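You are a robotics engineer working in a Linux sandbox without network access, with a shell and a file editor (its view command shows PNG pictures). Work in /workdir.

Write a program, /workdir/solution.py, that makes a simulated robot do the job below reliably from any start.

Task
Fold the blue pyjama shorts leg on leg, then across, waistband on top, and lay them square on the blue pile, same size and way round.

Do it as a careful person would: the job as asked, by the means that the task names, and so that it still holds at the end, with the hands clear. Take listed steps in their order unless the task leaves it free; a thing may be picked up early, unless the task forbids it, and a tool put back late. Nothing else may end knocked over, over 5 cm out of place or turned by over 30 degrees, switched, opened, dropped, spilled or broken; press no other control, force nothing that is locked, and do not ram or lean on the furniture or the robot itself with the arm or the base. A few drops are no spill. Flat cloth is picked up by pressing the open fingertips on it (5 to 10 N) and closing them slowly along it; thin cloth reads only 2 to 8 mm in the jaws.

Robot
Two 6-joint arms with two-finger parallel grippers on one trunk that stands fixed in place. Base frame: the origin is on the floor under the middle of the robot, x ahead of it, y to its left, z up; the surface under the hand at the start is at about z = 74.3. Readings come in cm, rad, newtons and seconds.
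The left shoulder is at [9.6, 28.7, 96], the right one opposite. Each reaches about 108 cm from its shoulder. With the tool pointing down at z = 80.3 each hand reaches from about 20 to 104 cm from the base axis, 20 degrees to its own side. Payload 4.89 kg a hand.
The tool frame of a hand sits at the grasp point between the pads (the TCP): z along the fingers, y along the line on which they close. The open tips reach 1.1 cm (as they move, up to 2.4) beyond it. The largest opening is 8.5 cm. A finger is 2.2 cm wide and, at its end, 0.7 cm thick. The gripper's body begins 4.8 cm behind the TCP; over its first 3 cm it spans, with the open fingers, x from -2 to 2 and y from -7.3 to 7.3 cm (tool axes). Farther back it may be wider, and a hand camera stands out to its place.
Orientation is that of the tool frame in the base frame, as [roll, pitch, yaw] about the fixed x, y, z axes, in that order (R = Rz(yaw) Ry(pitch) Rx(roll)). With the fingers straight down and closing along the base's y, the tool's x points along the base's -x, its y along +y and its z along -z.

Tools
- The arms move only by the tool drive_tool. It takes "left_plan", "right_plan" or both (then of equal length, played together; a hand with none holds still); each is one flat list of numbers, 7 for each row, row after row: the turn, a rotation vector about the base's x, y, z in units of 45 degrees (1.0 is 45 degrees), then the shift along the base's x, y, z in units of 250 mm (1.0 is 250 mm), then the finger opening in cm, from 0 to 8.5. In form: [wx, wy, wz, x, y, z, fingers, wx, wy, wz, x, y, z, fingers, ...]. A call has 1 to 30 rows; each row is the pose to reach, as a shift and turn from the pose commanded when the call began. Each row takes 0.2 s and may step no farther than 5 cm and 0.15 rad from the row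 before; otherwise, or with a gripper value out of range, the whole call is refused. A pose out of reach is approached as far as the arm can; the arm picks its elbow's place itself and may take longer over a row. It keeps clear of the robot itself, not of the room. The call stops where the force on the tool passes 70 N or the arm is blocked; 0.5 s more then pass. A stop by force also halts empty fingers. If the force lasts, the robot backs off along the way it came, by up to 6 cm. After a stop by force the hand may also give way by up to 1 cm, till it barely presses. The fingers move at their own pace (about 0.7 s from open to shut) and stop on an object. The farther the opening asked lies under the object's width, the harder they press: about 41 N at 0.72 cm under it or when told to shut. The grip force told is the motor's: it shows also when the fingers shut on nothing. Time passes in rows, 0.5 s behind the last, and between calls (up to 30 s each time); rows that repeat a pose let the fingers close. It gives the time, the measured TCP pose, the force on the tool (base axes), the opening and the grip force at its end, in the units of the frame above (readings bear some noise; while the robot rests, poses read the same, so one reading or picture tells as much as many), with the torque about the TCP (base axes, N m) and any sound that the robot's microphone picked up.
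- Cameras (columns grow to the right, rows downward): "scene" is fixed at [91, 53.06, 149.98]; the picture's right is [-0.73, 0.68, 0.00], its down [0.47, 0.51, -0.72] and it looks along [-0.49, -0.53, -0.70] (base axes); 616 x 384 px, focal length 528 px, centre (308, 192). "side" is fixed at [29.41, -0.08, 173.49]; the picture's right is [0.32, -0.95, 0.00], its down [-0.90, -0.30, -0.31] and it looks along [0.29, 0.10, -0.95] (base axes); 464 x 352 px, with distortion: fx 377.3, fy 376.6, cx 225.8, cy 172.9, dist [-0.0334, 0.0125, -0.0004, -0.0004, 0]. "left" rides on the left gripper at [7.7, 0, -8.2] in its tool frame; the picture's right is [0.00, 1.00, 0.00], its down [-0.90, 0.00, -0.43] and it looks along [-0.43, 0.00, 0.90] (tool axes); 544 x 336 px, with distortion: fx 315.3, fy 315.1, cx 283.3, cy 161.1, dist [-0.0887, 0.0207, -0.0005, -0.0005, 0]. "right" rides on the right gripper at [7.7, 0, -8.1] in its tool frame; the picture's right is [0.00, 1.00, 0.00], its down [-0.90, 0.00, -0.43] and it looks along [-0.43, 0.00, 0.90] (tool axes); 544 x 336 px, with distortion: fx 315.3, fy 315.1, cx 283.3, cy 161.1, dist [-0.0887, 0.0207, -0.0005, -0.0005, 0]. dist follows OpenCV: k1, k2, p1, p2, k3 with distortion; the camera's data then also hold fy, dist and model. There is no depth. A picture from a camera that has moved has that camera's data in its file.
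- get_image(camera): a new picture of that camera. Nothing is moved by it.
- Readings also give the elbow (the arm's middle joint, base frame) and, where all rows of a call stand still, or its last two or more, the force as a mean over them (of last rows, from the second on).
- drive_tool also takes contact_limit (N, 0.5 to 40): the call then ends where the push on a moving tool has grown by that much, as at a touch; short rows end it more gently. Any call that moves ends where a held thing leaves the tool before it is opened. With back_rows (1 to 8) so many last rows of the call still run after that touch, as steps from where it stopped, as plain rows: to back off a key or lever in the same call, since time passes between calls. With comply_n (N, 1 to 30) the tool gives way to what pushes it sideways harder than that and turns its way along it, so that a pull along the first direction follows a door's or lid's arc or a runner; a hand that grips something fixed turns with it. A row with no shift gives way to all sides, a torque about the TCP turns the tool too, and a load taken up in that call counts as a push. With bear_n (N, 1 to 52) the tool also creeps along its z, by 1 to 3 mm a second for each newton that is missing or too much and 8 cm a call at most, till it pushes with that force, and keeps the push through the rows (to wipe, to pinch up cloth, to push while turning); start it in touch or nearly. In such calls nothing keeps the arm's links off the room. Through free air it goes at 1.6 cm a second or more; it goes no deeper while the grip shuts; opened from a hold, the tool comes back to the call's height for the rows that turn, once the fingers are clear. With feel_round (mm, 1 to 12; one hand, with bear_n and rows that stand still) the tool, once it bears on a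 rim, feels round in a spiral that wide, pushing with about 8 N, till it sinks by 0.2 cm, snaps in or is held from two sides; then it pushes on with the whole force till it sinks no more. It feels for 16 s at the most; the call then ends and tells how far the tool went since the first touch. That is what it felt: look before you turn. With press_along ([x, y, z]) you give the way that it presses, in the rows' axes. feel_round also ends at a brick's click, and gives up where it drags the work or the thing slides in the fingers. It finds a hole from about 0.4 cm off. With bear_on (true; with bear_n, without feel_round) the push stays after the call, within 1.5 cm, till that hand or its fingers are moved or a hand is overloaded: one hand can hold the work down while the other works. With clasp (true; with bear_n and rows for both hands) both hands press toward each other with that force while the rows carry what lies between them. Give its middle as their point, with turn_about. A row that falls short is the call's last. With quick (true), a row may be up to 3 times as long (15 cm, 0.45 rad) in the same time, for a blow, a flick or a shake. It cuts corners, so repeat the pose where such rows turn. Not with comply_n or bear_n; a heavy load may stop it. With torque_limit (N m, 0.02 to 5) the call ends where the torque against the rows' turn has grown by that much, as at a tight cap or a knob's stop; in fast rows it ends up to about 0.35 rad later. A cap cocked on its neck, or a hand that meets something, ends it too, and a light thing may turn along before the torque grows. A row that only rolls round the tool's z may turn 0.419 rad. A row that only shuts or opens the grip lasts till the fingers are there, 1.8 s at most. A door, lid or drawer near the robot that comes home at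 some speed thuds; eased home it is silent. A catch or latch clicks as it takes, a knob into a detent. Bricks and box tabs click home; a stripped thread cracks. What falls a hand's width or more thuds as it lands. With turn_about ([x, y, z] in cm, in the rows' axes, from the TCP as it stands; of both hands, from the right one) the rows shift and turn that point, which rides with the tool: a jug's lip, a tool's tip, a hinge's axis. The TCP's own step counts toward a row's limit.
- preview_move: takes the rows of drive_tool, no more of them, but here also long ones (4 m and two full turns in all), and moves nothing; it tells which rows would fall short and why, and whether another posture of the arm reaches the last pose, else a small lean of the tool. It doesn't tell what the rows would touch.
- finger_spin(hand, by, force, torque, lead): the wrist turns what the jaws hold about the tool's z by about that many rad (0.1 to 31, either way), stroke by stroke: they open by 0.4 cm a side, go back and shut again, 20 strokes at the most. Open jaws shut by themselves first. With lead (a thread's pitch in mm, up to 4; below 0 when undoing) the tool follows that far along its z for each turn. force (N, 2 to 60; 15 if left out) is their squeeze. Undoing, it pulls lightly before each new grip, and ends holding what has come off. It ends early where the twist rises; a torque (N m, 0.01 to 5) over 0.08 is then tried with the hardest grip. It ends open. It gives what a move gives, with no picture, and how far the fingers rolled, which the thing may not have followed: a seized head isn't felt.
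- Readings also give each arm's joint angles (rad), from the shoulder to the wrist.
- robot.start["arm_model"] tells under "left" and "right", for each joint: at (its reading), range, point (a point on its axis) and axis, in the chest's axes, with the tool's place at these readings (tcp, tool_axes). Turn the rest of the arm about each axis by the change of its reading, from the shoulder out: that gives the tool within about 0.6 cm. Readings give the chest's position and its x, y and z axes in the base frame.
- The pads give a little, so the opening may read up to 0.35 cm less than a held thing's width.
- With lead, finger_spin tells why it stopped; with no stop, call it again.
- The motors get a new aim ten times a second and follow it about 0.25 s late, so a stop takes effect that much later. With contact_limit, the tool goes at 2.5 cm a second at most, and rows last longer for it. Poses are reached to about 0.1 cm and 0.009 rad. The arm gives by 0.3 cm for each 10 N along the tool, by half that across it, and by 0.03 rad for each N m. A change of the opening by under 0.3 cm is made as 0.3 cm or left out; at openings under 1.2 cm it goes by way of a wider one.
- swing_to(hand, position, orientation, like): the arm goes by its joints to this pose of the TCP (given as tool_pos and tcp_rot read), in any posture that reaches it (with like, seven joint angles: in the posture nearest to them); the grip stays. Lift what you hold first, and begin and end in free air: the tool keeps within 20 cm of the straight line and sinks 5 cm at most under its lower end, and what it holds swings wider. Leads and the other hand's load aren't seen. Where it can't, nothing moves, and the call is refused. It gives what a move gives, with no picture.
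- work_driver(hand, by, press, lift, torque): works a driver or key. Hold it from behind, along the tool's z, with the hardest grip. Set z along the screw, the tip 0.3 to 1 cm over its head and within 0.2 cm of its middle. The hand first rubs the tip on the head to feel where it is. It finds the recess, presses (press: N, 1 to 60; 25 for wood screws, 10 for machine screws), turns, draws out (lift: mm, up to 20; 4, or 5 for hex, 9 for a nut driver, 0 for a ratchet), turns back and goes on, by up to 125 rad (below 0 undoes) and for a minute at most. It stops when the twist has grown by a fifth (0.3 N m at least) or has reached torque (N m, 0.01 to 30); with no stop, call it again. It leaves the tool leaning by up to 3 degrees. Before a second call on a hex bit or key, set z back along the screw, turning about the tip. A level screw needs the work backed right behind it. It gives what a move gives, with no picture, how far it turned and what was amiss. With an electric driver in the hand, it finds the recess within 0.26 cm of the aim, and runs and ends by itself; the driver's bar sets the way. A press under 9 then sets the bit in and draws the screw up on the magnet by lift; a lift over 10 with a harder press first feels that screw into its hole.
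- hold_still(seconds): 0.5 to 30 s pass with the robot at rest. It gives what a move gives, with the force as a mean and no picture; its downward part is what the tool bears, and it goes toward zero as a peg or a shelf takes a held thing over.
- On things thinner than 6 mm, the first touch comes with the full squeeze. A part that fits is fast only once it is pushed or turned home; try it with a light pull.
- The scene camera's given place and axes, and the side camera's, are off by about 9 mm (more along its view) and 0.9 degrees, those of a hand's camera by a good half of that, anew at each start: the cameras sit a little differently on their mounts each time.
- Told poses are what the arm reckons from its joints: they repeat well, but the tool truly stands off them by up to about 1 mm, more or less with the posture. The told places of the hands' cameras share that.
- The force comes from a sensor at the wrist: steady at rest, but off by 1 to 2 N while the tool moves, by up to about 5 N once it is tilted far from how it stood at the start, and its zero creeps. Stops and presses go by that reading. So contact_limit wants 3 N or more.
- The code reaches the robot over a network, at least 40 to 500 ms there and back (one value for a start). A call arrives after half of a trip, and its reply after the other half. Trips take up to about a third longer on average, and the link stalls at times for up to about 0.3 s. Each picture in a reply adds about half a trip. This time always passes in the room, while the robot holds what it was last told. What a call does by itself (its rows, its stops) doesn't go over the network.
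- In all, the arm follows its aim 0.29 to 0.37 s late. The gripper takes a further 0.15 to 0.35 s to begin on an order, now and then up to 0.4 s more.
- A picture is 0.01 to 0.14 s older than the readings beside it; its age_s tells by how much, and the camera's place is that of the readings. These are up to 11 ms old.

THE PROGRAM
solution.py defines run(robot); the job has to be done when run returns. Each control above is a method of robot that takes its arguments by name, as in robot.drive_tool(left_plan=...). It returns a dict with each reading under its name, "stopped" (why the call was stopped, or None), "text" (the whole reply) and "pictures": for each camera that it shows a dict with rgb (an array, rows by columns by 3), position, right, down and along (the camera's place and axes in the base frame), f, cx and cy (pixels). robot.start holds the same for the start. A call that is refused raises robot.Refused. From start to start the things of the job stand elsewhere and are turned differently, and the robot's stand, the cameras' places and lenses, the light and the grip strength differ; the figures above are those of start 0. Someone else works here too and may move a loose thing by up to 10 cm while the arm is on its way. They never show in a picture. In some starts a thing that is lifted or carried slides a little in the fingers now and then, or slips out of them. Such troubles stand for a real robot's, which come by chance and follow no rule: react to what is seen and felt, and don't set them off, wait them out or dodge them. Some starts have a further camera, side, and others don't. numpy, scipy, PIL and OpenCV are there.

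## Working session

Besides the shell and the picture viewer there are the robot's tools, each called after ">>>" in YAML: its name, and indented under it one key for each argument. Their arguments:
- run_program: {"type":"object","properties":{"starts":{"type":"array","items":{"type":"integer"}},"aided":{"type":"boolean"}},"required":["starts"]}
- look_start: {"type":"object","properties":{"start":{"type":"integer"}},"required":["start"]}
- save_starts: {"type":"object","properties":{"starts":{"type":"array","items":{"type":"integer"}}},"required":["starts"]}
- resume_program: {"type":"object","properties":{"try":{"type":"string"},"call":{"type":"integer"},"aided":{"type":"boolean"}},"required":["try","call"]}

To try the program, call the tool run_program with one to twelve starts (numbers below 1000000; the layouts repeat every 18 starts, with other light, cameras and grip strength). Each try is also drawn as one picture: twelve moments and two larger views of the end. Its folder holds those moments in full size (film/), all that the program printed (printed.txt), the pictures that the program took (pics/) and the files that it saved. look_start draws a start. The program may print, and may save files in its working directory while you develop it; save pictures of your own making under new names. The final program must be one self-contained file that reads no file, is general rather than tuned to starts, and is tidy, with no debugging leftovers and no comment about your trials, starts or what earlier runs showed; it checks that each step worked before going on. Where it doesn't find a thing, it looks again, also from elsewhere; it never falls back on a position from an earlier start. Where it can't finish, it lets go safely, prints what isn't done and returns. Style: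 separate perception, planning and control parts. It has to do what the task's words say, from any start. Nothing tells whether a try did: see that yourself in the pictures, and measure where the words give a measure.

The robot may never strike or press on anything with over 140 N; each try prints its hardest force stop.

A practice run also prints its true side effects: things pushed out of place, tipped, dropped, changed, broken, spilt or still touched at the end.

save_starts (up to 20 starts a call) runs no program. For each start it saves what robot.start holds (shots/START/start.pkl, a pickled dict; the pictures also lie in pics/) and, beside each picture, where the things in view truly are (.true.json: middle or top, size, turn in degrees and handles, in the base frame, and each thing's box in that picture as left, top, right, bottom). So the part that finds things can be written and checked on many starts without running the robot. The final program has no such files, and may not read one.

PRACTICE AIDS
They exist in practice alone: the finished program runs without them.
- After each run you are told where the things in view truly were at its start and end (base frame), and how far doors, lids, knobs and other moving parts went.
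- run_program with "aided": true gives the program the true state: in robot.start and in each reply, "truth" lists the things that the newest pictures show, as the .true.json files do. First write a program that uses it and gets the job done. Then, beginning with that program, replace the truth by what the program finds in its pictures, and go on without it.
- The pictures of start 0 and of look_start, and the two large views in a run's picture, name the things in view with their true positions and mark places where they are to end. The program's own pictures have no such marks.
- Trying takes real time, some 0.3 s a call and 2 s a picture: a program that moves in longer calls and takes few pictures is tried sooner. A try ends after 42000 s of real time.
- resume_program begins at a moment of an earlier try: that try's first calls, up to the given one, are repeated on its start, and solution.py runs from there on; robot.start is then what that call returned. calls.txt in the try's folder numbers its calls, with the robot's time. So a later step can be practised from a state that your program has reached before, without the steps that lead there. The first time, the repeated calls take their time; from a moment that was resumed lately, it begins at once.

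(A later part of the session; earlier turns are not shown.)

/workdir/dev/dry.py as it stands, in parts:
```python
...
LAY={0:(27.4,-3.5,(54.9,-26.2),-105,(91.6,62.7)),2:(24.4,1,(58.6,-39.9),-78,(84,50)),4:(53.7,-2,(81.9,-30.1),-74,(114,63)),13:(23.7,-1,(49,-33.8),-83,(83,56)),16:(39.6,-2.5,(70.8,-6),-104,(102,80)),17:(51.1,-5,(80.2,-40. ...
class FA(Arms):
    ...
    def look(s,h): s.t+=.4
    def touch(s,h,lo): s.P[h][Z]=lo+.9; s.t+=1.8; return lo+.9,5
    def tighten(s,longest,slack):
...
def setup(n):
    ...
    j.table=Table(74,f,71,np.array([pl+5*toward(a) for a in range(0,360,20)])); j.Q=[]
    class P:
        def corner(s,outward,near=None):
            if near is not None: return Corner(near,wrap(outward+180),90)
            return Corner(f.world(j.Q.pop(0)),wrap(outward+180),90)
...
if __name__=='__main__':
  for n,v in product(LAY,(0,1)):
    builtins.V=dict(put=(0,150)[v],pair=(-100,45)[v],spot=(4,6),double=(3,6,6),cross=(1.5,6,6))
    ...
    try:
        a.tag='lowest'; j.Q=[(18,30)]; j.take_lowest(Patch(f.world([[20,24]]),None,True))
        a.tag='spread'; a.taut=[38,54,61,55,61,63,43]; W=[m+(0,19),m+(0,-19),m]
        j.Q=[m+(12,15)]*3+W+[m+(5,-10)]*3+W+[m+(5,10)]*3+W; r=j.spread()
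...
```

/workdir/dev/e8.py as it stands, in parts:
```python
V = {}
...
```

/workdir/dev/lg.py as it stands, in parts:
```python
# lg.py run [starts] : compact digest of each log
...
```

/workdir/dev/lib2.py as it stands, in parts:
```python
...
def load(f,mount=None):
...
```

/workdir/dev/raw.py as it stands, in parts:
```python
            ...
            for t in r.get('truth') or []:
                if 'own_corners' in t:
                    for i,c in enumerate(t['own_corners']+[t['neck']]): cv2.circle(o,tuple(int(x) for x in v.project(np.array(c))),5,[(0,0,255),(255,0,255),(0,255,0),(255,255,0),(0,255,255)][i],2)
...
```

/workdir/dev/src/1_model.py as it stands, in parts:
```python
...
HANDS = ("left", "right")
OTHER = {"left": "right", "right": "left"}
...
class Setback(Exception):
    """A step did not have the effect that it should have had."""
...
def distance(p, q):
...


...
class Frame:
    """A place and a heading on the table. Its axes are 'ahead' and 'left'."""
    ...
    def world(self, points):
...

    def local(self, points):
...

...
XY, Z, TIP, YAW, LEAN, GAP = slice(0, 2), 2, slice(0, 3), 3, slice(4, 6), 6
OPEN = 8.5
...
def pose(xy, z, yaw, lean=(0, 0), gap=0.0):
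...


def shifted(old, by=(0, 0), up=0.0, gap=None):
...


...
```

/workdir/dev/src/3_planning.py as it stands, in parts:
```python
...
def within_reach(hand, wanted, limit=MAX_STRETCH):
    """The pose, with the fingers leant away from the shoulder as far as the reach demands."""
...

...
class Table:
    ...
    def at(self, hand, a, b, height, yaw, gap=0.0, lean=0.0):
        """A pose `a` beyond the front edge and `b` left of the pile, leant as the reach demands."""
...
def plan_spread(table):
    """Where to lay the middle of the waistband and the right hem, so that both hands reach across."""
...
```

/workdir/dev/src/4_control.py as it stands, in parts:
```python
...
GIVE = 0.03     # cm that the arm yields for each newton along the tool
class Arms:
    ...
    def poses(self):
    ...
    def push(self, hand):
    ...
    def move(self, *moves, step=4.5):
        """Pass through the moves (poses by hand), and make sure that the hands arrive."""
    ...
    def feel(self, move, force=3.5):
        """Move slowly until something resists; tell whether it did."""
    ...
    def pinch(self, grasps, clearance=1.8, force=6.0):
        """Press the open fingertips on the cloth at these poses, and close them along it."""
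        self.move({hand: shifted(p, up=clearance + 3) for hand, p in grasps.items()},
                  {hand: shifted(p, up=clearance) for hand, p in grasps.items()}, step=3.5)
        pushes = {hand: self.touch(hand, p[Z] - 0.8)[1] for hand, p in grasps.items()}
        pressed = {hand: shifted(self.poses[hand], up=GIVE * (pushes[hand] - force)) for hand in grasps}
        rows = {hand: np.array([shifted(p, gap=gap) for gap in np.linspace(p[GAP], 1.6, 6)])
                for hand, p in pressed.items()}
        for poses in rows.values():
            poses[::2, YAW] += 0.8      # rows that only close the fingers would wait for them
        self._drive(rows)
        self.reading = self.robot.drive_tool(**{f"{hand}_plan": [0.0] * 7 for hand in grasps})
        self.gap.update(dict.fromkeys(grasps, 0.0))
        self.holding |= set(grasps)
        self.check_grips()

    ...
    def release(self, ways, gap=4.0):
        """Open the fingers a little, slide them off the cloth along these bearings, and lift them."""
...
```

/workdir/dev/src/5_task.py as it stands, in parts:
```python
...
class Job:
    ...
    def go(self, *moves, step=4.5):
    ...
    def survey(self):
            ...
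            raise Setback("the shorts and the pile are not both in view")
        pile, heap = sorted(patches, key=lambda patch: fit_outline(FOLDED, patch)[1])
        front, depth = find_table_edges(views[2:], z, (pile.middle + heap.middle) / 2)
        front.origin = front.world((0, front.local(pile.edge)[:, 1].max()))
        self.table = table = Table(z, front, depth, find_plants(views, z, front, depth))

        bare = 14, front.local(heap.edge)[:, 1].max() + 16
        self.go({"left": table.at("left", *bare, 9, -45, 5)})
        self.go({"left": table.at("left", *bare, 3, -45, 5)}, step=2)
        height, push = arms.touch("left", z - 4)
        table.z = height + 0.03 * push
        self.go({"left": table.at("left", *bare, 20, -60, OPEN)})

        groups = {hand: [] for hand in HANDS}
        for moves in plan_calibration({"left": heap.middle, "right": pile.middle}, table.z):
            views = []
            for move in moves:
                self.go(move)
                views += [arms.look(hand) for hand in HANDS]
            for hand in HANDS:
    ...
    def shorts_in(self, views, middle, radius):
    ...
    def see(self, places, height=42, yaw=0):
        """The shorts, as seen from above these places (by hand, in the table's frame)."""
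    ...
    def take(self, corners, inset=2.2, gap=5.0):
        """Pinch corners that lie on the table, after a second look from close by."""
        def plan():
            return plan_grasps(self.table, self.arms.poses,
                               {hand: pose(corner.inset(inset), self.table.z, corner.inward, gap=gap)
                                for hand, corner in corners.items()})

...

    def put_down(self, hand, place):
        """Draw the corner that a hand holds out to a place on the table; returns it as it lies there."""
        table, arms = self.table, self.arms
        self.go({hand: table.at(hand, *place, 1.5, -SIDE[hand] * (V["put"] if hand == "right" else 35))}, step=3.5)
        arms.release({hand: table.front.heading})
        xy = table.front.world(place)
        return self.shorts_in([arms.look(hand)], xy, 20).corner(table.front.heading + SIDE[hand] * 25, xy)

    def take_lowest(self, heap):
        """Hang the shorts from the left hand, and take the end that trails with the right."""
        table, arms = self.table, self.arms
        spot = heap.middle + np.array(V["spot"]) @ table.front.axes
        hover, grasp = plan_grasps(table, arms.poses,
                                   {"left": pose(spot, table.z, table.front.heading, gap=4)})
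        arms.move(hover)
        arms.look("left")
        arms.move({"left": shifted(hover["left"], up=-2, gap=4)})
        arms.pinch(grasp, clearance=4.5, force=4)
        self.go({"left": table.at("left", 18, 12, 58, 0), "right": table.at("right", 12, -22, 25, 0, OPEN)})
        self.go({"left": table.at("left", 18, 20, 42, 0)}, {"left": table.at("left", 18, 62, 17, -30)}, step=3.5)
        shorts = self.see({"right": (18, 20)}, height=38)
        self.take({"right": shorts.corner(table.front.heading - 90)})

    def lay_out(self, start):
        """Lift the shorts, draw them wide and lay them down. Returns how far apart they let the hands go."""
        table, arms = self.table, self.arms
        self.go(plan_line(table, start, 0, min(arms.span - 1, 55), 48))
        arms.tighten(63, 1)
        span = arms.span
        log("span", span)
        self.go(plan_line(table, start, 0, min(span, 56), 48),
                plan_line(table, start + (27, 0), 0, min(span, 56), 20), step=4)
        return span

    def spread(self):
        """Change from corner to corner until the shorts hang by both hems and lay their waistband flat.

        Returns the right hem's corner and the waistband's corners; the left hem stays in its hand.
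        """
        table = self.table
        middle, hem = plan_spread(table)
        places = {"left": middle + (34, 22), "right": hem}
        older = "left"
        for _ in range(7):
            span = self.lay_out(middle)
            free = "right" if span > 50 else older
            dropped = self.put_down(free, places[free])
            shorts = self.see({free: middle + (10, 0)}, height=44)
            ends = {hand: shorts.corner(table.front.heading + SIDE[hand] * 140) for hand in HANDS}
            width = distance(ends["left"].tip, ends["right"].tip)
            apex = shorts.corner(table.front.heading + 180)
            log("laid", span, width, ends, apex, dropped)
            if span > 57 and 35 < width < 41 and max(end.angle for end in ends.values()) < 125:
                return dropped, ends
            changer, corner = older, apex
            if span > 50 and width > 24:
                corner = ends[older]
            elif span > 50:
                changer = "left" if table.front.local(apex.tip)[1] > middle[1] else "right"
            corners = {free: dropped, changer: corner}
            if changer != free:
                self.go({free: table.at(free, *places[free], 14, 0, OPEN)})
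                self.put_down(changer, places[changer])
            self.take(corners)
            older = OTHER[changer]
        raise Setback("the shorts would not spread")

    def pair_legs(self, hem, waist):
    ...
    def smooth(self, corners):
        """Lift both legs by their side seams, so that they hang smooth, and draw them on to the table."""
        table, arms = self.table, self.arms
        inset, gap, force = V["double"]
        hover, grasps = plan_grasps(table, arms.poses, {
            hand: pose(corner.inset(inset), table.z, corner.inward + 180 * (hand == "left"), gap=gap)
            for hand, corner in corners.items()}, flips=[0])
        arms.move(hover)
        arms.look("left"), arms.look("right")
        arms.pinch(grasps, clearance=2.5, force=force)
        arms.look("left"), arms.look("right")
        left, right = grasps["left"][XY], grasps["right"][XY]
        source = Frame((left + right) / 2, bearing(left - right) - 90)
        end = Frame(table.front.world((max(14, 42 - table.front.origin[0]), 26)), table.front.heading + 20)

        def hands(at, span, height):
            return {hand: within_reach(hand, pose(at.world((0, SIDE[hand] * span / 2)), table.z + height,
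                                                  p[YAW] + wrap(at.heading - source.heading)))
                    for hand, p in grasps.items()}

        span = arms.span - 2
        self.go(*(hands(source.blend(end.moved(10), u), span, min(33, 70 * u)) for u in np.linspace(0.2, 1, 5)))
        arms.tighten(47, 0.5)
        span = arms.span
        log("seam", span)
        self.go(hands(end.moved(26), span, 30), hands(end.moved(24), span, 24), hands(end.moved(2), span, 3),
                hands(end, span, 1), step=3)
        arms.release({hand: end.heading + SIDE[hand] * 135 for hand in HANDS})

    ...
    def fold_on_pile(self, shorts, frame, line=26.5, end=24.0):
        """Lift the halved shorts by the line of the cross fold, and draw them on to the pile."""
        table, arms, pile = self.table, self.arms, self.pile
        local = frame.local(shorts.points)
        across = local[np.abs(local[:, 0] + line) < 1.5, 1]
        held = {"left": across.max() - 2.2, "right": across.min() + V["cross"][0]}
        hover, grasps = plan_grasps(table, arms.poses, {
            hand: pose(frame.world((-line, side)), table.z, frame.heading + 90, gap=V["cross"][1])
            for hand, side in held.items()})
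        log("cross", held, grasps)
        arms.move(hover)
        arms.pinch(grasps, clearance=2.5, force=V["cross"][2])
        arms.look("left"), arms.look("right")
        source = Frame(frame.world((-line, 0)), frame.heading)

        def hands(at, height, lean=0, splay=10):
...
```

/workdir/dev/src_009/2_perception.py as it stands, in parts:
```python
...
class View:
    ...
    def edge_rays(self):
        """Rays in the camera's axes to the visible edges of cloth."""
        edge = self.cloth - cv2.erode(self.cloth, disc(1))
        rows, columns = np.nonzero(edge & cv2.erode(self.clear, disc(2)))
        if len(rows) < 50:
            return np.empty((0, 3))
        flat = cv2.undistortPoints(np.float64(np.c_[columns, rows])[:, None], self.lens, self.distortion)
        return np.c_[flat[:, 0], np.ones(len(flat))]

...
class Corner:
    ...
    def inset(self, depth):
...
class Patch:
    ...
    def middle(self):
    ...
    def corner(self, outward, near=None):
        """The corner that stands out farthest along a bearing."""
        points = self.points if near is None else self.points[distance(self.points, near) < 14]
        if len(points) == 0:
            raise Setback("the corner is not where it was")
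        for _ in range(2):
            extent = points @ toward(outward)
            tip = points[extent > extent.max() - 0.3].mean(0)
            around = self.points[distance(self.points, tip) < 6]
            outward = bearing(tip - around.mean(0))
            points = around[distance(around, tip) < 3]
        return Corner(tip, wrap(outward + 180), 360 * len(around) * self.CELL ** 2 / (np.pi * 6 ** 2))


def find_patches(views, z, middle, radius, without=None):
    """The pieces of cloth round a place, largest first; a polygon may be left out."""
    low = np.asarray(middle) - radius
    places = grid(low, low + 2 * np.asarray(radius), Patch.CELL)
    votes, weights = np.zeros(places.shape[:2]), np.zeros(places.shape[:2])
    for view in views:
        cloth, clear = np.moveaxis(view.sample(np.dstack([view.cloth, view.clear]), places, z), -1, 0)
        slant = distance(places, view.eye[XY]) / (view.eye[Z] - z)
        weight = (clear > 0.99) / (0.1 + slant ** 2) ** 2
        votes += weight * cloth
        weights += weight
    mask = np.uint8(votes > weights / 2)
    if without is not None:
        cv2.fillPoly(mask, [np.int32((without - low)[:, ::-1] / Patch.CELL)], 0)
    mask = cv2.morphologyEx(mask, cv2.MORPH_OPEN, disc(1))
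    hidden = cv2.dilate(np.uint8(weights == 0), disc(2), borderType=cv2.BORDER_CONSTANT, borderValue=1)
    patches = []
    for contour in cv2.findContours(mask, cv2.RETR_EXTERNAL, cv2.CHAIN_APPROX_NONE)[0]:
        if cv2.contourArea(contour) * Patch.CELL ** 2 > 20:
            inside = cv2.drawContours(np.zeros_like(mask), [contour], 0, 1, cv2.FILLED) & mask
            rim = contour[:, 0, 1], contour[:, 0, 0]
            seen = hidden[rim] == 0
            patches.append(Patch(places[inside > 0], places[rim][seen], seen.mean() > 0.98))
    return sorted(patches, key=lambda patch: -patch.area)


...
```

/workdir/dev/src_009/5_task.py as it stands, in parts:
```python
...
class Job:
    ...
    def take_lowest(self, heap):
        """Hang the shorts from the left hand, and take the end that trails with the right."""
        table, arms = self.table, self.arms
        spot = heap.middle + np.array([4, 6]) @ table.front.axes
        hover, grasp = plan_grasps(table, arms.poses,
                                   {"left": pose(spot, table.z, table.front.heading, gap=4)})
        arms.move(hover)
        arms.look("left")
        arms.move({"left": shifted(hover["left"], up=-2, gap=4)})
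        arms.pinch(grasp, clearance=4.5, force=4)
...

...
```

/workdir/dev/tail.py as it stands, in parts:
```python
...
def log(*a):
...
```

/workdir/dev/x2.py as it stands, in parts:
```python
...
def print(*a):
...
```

View /workdir/dev/m.jpg

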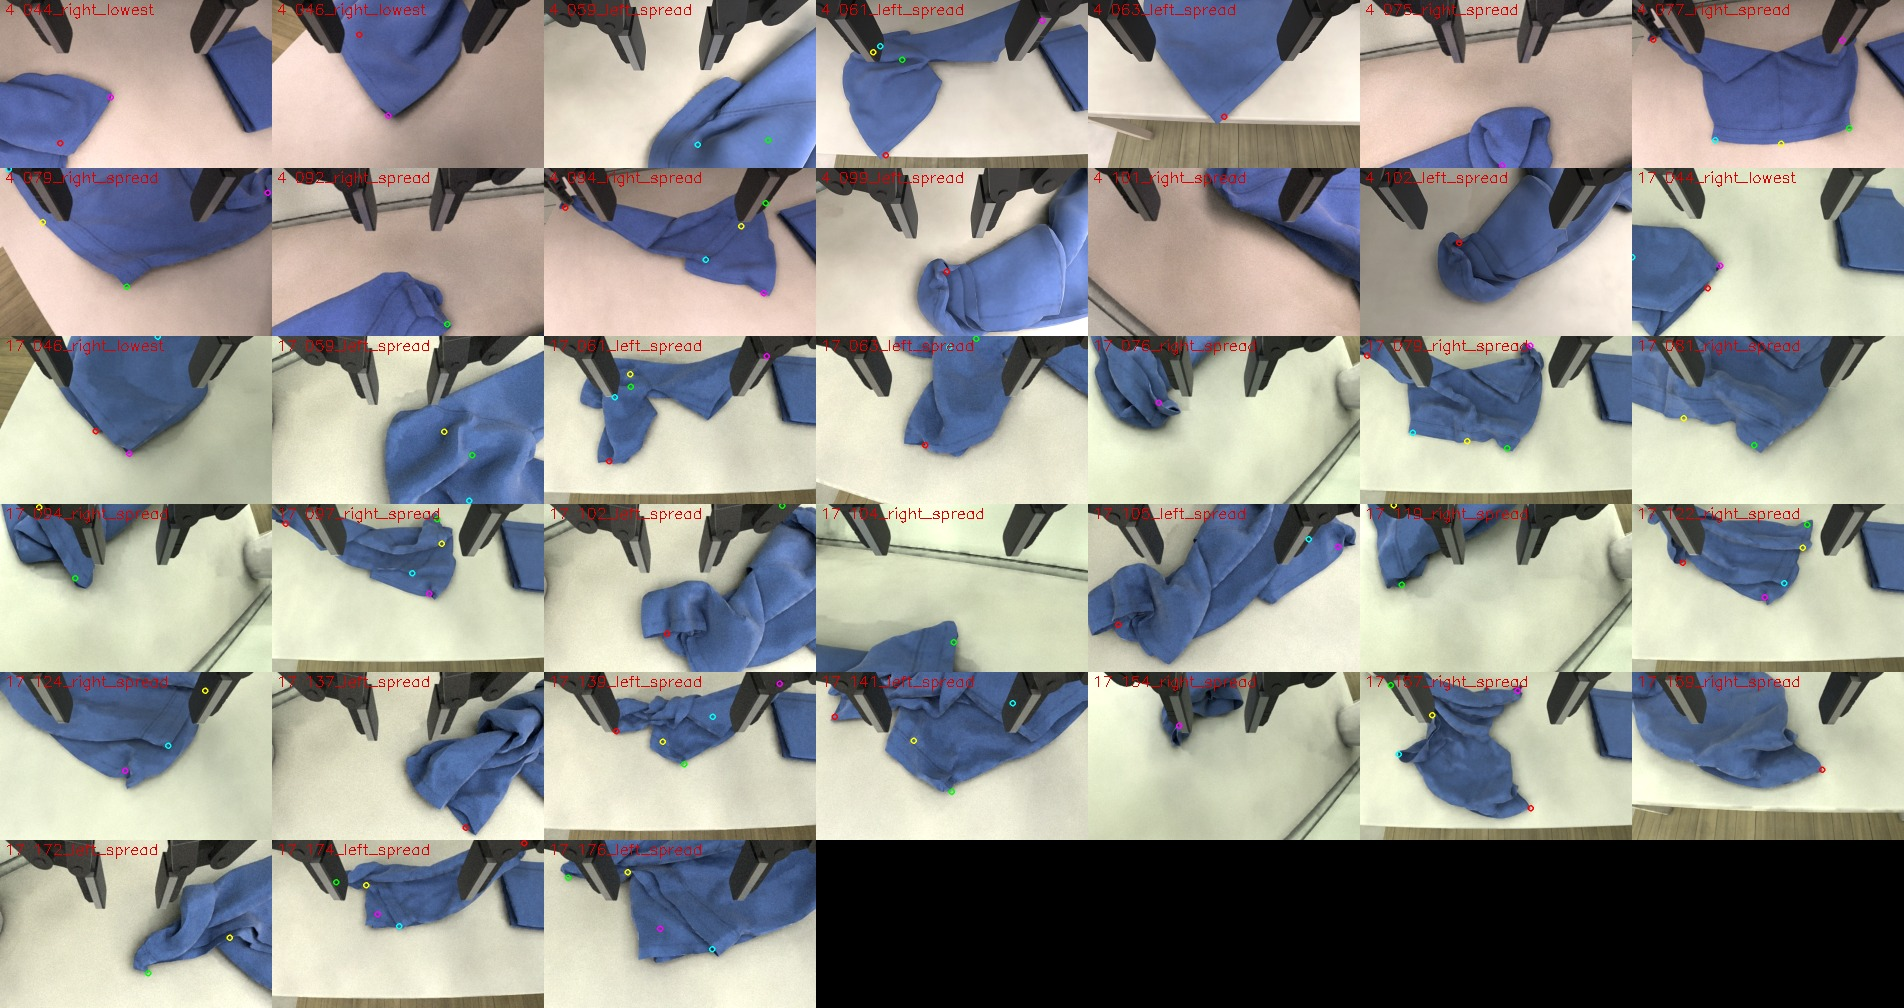

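```bash
cd /workdir/dev && grep -n bear_n *.py | cut -c1-200 | head
python - <<'EOF'
p='src/4_control.py'; s=open(p).read()
a=s.index('    def touch('); b=s.index('        rows = {hand: np.array([shifted(p, gap=gap)')
s=s[:a]+'''    def press(self, targets, force, clearance):
        """Set the fingertips down near these poses and press with a force; returns the surfaces' heights."""
        self.move({hand: shifted(p, up=clearance + 3) for hand, p in targets.items()},
                  {hand: shifted(p, up=clearance) for hand, p in targets.items()}, step=3.5)
        rest = {hand: self.push(hand) for hand in targets}
        if clearance < 2.5:
            self.move(targets, step=0.7)
        for attempt in range(10):
            pushes = {hand: self.push(hand) - rest[hand] for hand in targets}
            amiss = {hand: push - force for hand, push in pushes.items() if abs(push - force) > 0.3 * force}
            if not amiss:
                return {hand: self.poses[hand][Z] + GIVE * push for hand, push in pushes.items()}
            if clearance >= 2.5 and attempt % 3 == 0 and max(pushes.values()) < 1.5:
                self.feel({hand: shifted(p, up=-clearance) for hand, p in targets.items()})
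            else:
                self.move({hand: shifted(self.poses[hand], up=1.2 * GIVE * excess)
                           for hand, excess in amiss.items()})
        raise Setback("the fingertips found nothing to press on")

    def pinch(self, grasps, force=6.5, clearance=2.0):
        """Press the open fingertips on the cloth at these poses, and close them along it."""
        self.press(grasps, force, clearance)
        pressed = {hand: self.poses[hand] for hand in grasps}
'''+s[b:]
open(p,'w').write(s)

p='src/2_perception.py'; s=open(p).read()
s=s.replace('''            tip = points[extent > extent.max() - 0.3].mean(0)
''','''            tip = points[(extent > extent.max() - 0.3) & (distance(points, points[extent.argmax()]) < 2)].mean(0)
''')
s=s.replace('''

def find_patches(''','''
    def straight_side(self, outward):
        """The corners at the ends of the longest straight side that roughly faces a bearing, and its length."""
        sides = []
        for heading in outward + np.arange(-24, 25, 2):
            out, along = Frame(np.zeros(2), heading).local(self.points).T
            band = out > out.max() - 2.5
            sides.append((len(np.unique(along[band].round())), heading, self.points[band][along[band].argsort()]))
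        length, heading, band = max(sides, key=lambda side: side[0])
        return self.corner(heading - 45, band[0]), self.corner(heading + 45, band[-1]), length


def find_patches(''')
open(p,'w').write(s)

p='src/5_task.py'; s=open(p).read()
a=s.index('        self.go({"left": table.at("left", *bare, 3'); b=s.index('        self.go({"left": table.at("left", *bare, 20')
s=s[:a]+'''        table.z = arms.press({"left": table.at("left", *bare, 0, -45, 5)}, 5, clearance=3)["left"]
'''+s[b:]
s=s.replace("pose(corner.inset(inset), self.table.z, corner.inward","pose(corner.inset(inset), self.table.z + 0.15, corner.inward")
s=s.replace("pose(corner.inset(inset), table.z, corner.inward","pose(corner.inset(inset), table.z + 0.2, corner.inward")
s=s.replace("pose(frame.world((-line, side)), table.z,","pose(frame.world((-line, side)), table.z + 0.4,")
s=s.replace("clearance=2.5, force","force")
a=s.index('    def put_down('); b=s.index('    def take_lowest(')
s=s[:a]+'''    def drop(self, hand):
        """Let go of what a hand holds, close above the table."""
        here = self.arms.poses[hand]
        self.go({hand: within_reach(hand, pose(here[XY], self.table.z + 7, here[YAW]))})
        self.arms.release({hand: here[YAW] + 180})

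    def put_down(self, place):
        """Draw the right hand's corner out to a place on the table; returns it as it lies there."""
        table, arms = self.table, self.arms
        self.go({"right": table.at("right", *place - (9, 2), 12, 140)},
                {"right": table.at("right", *place, 1.5, 160)}, step=3.5)
        arms.release({"right": table.front.heading})
        xy = table.front.world(place)
        return self.shorts_in([arms.look("right")], xy, 20).corner(table.front.heading - 20, xy)

'''+s[b:]
s=s.replace('np.array(V["spot"])','np.array([4, 6])')
s=s.replace('''        self.go({"left": table.at("left", 18, 12, 58, 0), "right": table.at("right", 12, -22, 25, 0, OPEN)})
        self.go({"left": table.at("left", 18, 20, 42, 0)}, {"left": table.at("left", 18, 62, 17, -30)}, step=3.5)
        shorts = self.see({"right": (18, 20)}, height=38)
''','''        a, b = plan_spread(table)[0] + (12, -8)
        self.go({"left": table.at("left", a, b - 10, 58, 0), "right": table.at("right", a, -24, 25, 0, OPEN)})
        self.go({"left": table.at("left", a, b - 6, 42, 0)}, {"left": table.at("left", a, b + 36, 17, -30)}, step=3.5)
        shorts = self.see({"right": (a, b)}, height=38)
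''')
s=s.replace("min(arms.span - 1, 55), 48","min(arms.span - 1, 54), 48").replace("tighten(63, 1)","tighten(59, 1)").replace("min(span, 56)","min(span, 55)")
a=s.index('        places = {"left": middle'); b=s.index('            older = OTHER[changer]')
s=s[:a]+'''        older = "left"
        for _ in range(5):
            span = self.lay_out(middle)
            if span > 50:
                free, corners = "right", {"right": self.put_down(hem)}
            else:
                free, corners = older, {}
                self.drop(free)
            shorts = self.see({free: middle + (10, 0)}, height=44)
            *ends, width = shorts.straight_side(table.front.heading + 180)
            ends = dict(zip(HANDS, ends))
            apex = shorts.corner(table.front.heading + 180)
            log("laid", span, width, ends, apex, corners)
            if span > 56 and 31 < width < 43:
                return corners["right"], ends
            changer = older
            if span > 50 and width > 24:
                apex = ends[older]
            elif span > 50:
                changer = "left" if table.front.local(apex.tip)[1] > middle[1] else "right"
            if changer != free:
                self.go({free: table.at(free, *hem, 14, 90, OPEN)})
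                self.drop(changer)
            self.take({**corners, changer: apex})
'''+s[b:]
open(p,'w').write(s)
s=open('dry.py').read()
s=s.replace("def touch(s,h,lo): s.P[h][Z]=lo+.9; s.t+=1.8; return lo+.9,5","def push(s,h): return max(0,(74.3-s.P[h][Z])/.03)\n    def feel(s,m):\n        for h in m: s.P[h][Z]=74.3").replace("[38,54,61,55,61,63,43]","[38,54,61,55,61,63,43]").replace("product(LAY,(0,1))","product(LAY,(1,))")
s=s.replace("    class P:\n","    class P:\n        def straight_side(s,o): l,r=s.corner(o-45),s.corner(o+45); return l,r,distance(l.tip,r.tip)\n").replace("j.Q=[(18,30)]","j.Q=[m+(16,-3)]")
open('dry.py','w').write(s)
EOF
python why.py | grep -v " ok "; python - <<'EOF'
import sys; sys.path.insert(0,'/workdir/dev')
from lib2 import *
import re
for s in (0,1,2,4,6,7,12,13,14,15,16,17):
    l=[x for x in open(f'/workdir/runs/010_start{s}/log.txt') if 'Frame' in x][0]; print(s,re.sub(r'(\.\d)\d+',r'\1',l.replace('np.float64','').replace('Frame(origin=array','')).strip())
for s,ns in ((4,(61,77,94)),(15,(61,77,94)),(17,(61,79,97,122,139,157,174)),(6,(61,))):
    for n in ns:
        v=load(glob.glob(f'/workdir/runs/010_start{s}/r{n:03d}*')[0]); p=find_patches([v],74.5,v.eye[:2]+(11,0),(50,50))[0]
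        l,r,w=p.straight_side(180); T=[t for t in v.r['truth'] if 'own_corners' in t][0]['own_corners']
        print(s,n,w,l.tip,r.tip,round(distance(l.tip,r.tip),1),T[2:])
EOF
```

```text
base.py:44:            if s.last["stopped"] or "bear_n" in kw:
e1.py:15:    a.move(left=(None, None, 0), n=12, kw=dict(bear_n=7)); a.report("bear"); print(a.last["text"])
0 1 spread the shorts would not spread [ 9.91 34.  ] [52.01 10.79] 2 ['']
2 1 spread the shorts would not spread [12. 34.] [54.1  10.79] 2 ['']
4 1 spread the shorts would not spread [ 3. 29.] [41.3   7.63] 2 ['']
13 1 spread the shorts would not spread [12. 34.] [54.1  10.79] 2 ['']
16 1 spread the shorts would not spread [ 3. 22.] [43.4   7.22] 2 ['']
17 1 spread the shorts would not spread [ 3. 34.] [44.88 23.62] 2 ['']
6 1 spread the shorts would not spread [ 3. 34.] [45.5 16.5] 2 ['']
12 1 spread the shorts would not spread [ 3. 34.] [45.28 12.21] 2 ['']
14 1 spread the shorts would not spread [ 6.36 34.  ] [48.46 10.79] 2 ['']
7 1 spread the shorts would not spread [11.52 34.  ] [53.63 10.79] 2 ['']
1 1 spread the shorts would not spread [ 8.28 34.  ] [50.38 10.79] 2 ['']
0 74.3 ([27.1, -6.3]), heading=(-3.5)) 71.2 284 [93.8 65.6] ([ 71.8, -14.6]), heading=(-14.5))
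1 74.4 ([ 28.7, -10.8]), heading=(-3.0)) 72.2 283 [94.9 60.4] ([ 77.8, -22.  ]), heading=(-22.4))
2 73.6 ([ 24.9, -23.9]), heading=(1.0)) 70.2 232 [85.5  54.8] ([ 68.3, -22.0]), heading=(12.1))
4 74.0 ([ 53.3, -10.5]), heading=(-2.0)) 71.7 296 [116.3   65.6] ([ 90.6, -11.6]), heading=(15.4))
6 73.0 ([ 43.6, -28.  ]), heading=(-2.0)) 70.8 202 [106.6  46.3] ([ 84.3, -29.3]), heading=(12.8))
7 74.5 ([ 25.6, -11.6 ]), heading=(-5.5)) 71.9 278 [95.4 61.5] ([ 60.6, -16.2]), heading=(-8.3))
12 73.7 ([ 51.9, -18.0]), heading=(5.0)) 69.8 230 [105.3  60.3] ([ 93.0, -14.7]), heading=(5.2))
13 73.2 ([ 23.5, -16.4]), heading=(-0.5)) 70.9 244 [86.0 62.6] ([ 60.4, -16.8]), heading=(7.0))
14 74.3 ([ 30.7, -21.3]), heading=(6.0)) 71.5 230 [84.3 59.1] ([ 67.7, -17.5]), heading=(29.7))
15 74.3 ([ 37.1, -20.9]), heading=(1.5)) 72.0 260 [97.   61.3] ([ 73.4, -19.6]), heading=(15.7))
16 73.6 ([40.2, 13.9]), heading=(-2.5)) 71.2 382 [104.3  86.0] ([87.6,  5.8 ]), heading=(-13.8))
17 74.1 ([ 49.7, -20.2]), heading=(-5.5)) 72.6 262 [117.7   53.0] ([ 95.7, -26.9]), heading=(-8.4))
4 61 10 [55.22 36.09] [69.06 22.44] 19.4 [[84.1, 32.5, 74.1], [89.6, 40.5, 74.2]]
4 77 37 [64.45 37.43] [65.16  1.23] 36.2 [[64.7, 1.5, 74.8], [63.9, 36.8, 74.6]]
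4 94 25 [81.34 31.79] [64.98 -0.57] 36.3 [[93.7, -7.5, 77.3], [75.0, 14.6, 77.7]]
15 61 14 [44.27 34.76] [58.66 18.51] 21.7 [[68.8, 27.0, 74.5], [65.3, 31.5, 74.6]]
15 77 36 [44.83 34.06] [44.42  0.63] 33.4 [[45.5, 2.9, 74.5], [44.3, 33.2, 74.6]]
15 94 25 [65.99 29.76] [49.36 -1.64] 35.5 [[79.0, -9.5, 76.7], [59.8, 10.0, 76.6]]
17 61 21 [63.34 33.61] [77.69 -4.88] 41.1 [[87.5, 25.0, 74.3], [83.9, 30.2, 74.3]]
17 79 32 [71.44 35.58] [63.43  6.53] 30.1 [[64.2, 7.8, 74.5], [71.2, 34.8, 74.3]]
17 97 23 [82.86 27.47] [69.05  2.34] 28.7 [[98.4, -3.3, 75.7], [76.6, 8.5, 76.9]]
17 122 22 [82.01 31.31] [68.06  9.99] 25.5 [[96.9, -7.4, 74.4], [73.5, 5.0, 76.0]]
17 139 20 [71.2   9.81] [77.49 -5.02] 16.1 [[70.8, 8.8, 74.9], [87.2, -3.0, 74.4]]
17 157 26 [75.79 39.24] [57.14  2.83] 40.9 [[82.0, 31.3, 94.7], [74.4, 37.5, 77.8]]
17 174 28 [74.69 22.26] [76.19 -5.59] 27.9 [[91.1, 32.5, 75.5], [73.0, 12.4, 74.8]]
6 61 10 [57.17 31.61] [45.75 20.27] 16.1 [[76.1, 17.4, 76.2], [69.5, 26.7, 74.3]]
```

```bash
cd /workdir && ls dev dev/src && wc -l dev/src/*
```

```text
dev:
base.py
core.py
dry.py
e1.py
e2.py
e3.py
e4.py
e5.py
e6.py
e7.py
e8.py
lg.py
lib.py
lib2.py
m.jpg
m.py
m1.jpg
mk.py
o.py
p.py
raw.py
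scene0.jpg
scene1.jpg
sheet.py
side0.jpg
side1.jpg
src
src_009
t1.py
t2.py
t3.py
t4.py
t5.py
t6.py
tail.py
truths.py
vis.py
why.py
x.py
x2.py

dev/src:
1_model.py
2_perception.py
3_planning.py
4_control.py
5_task.py
  160 dev/src/1_model.py
  253 dev/src/2_perception.py
  150 dev/src/3_planning.py
  129 dev/src/4_control.py
  241 dev/src/5_task.py
  933 total
```

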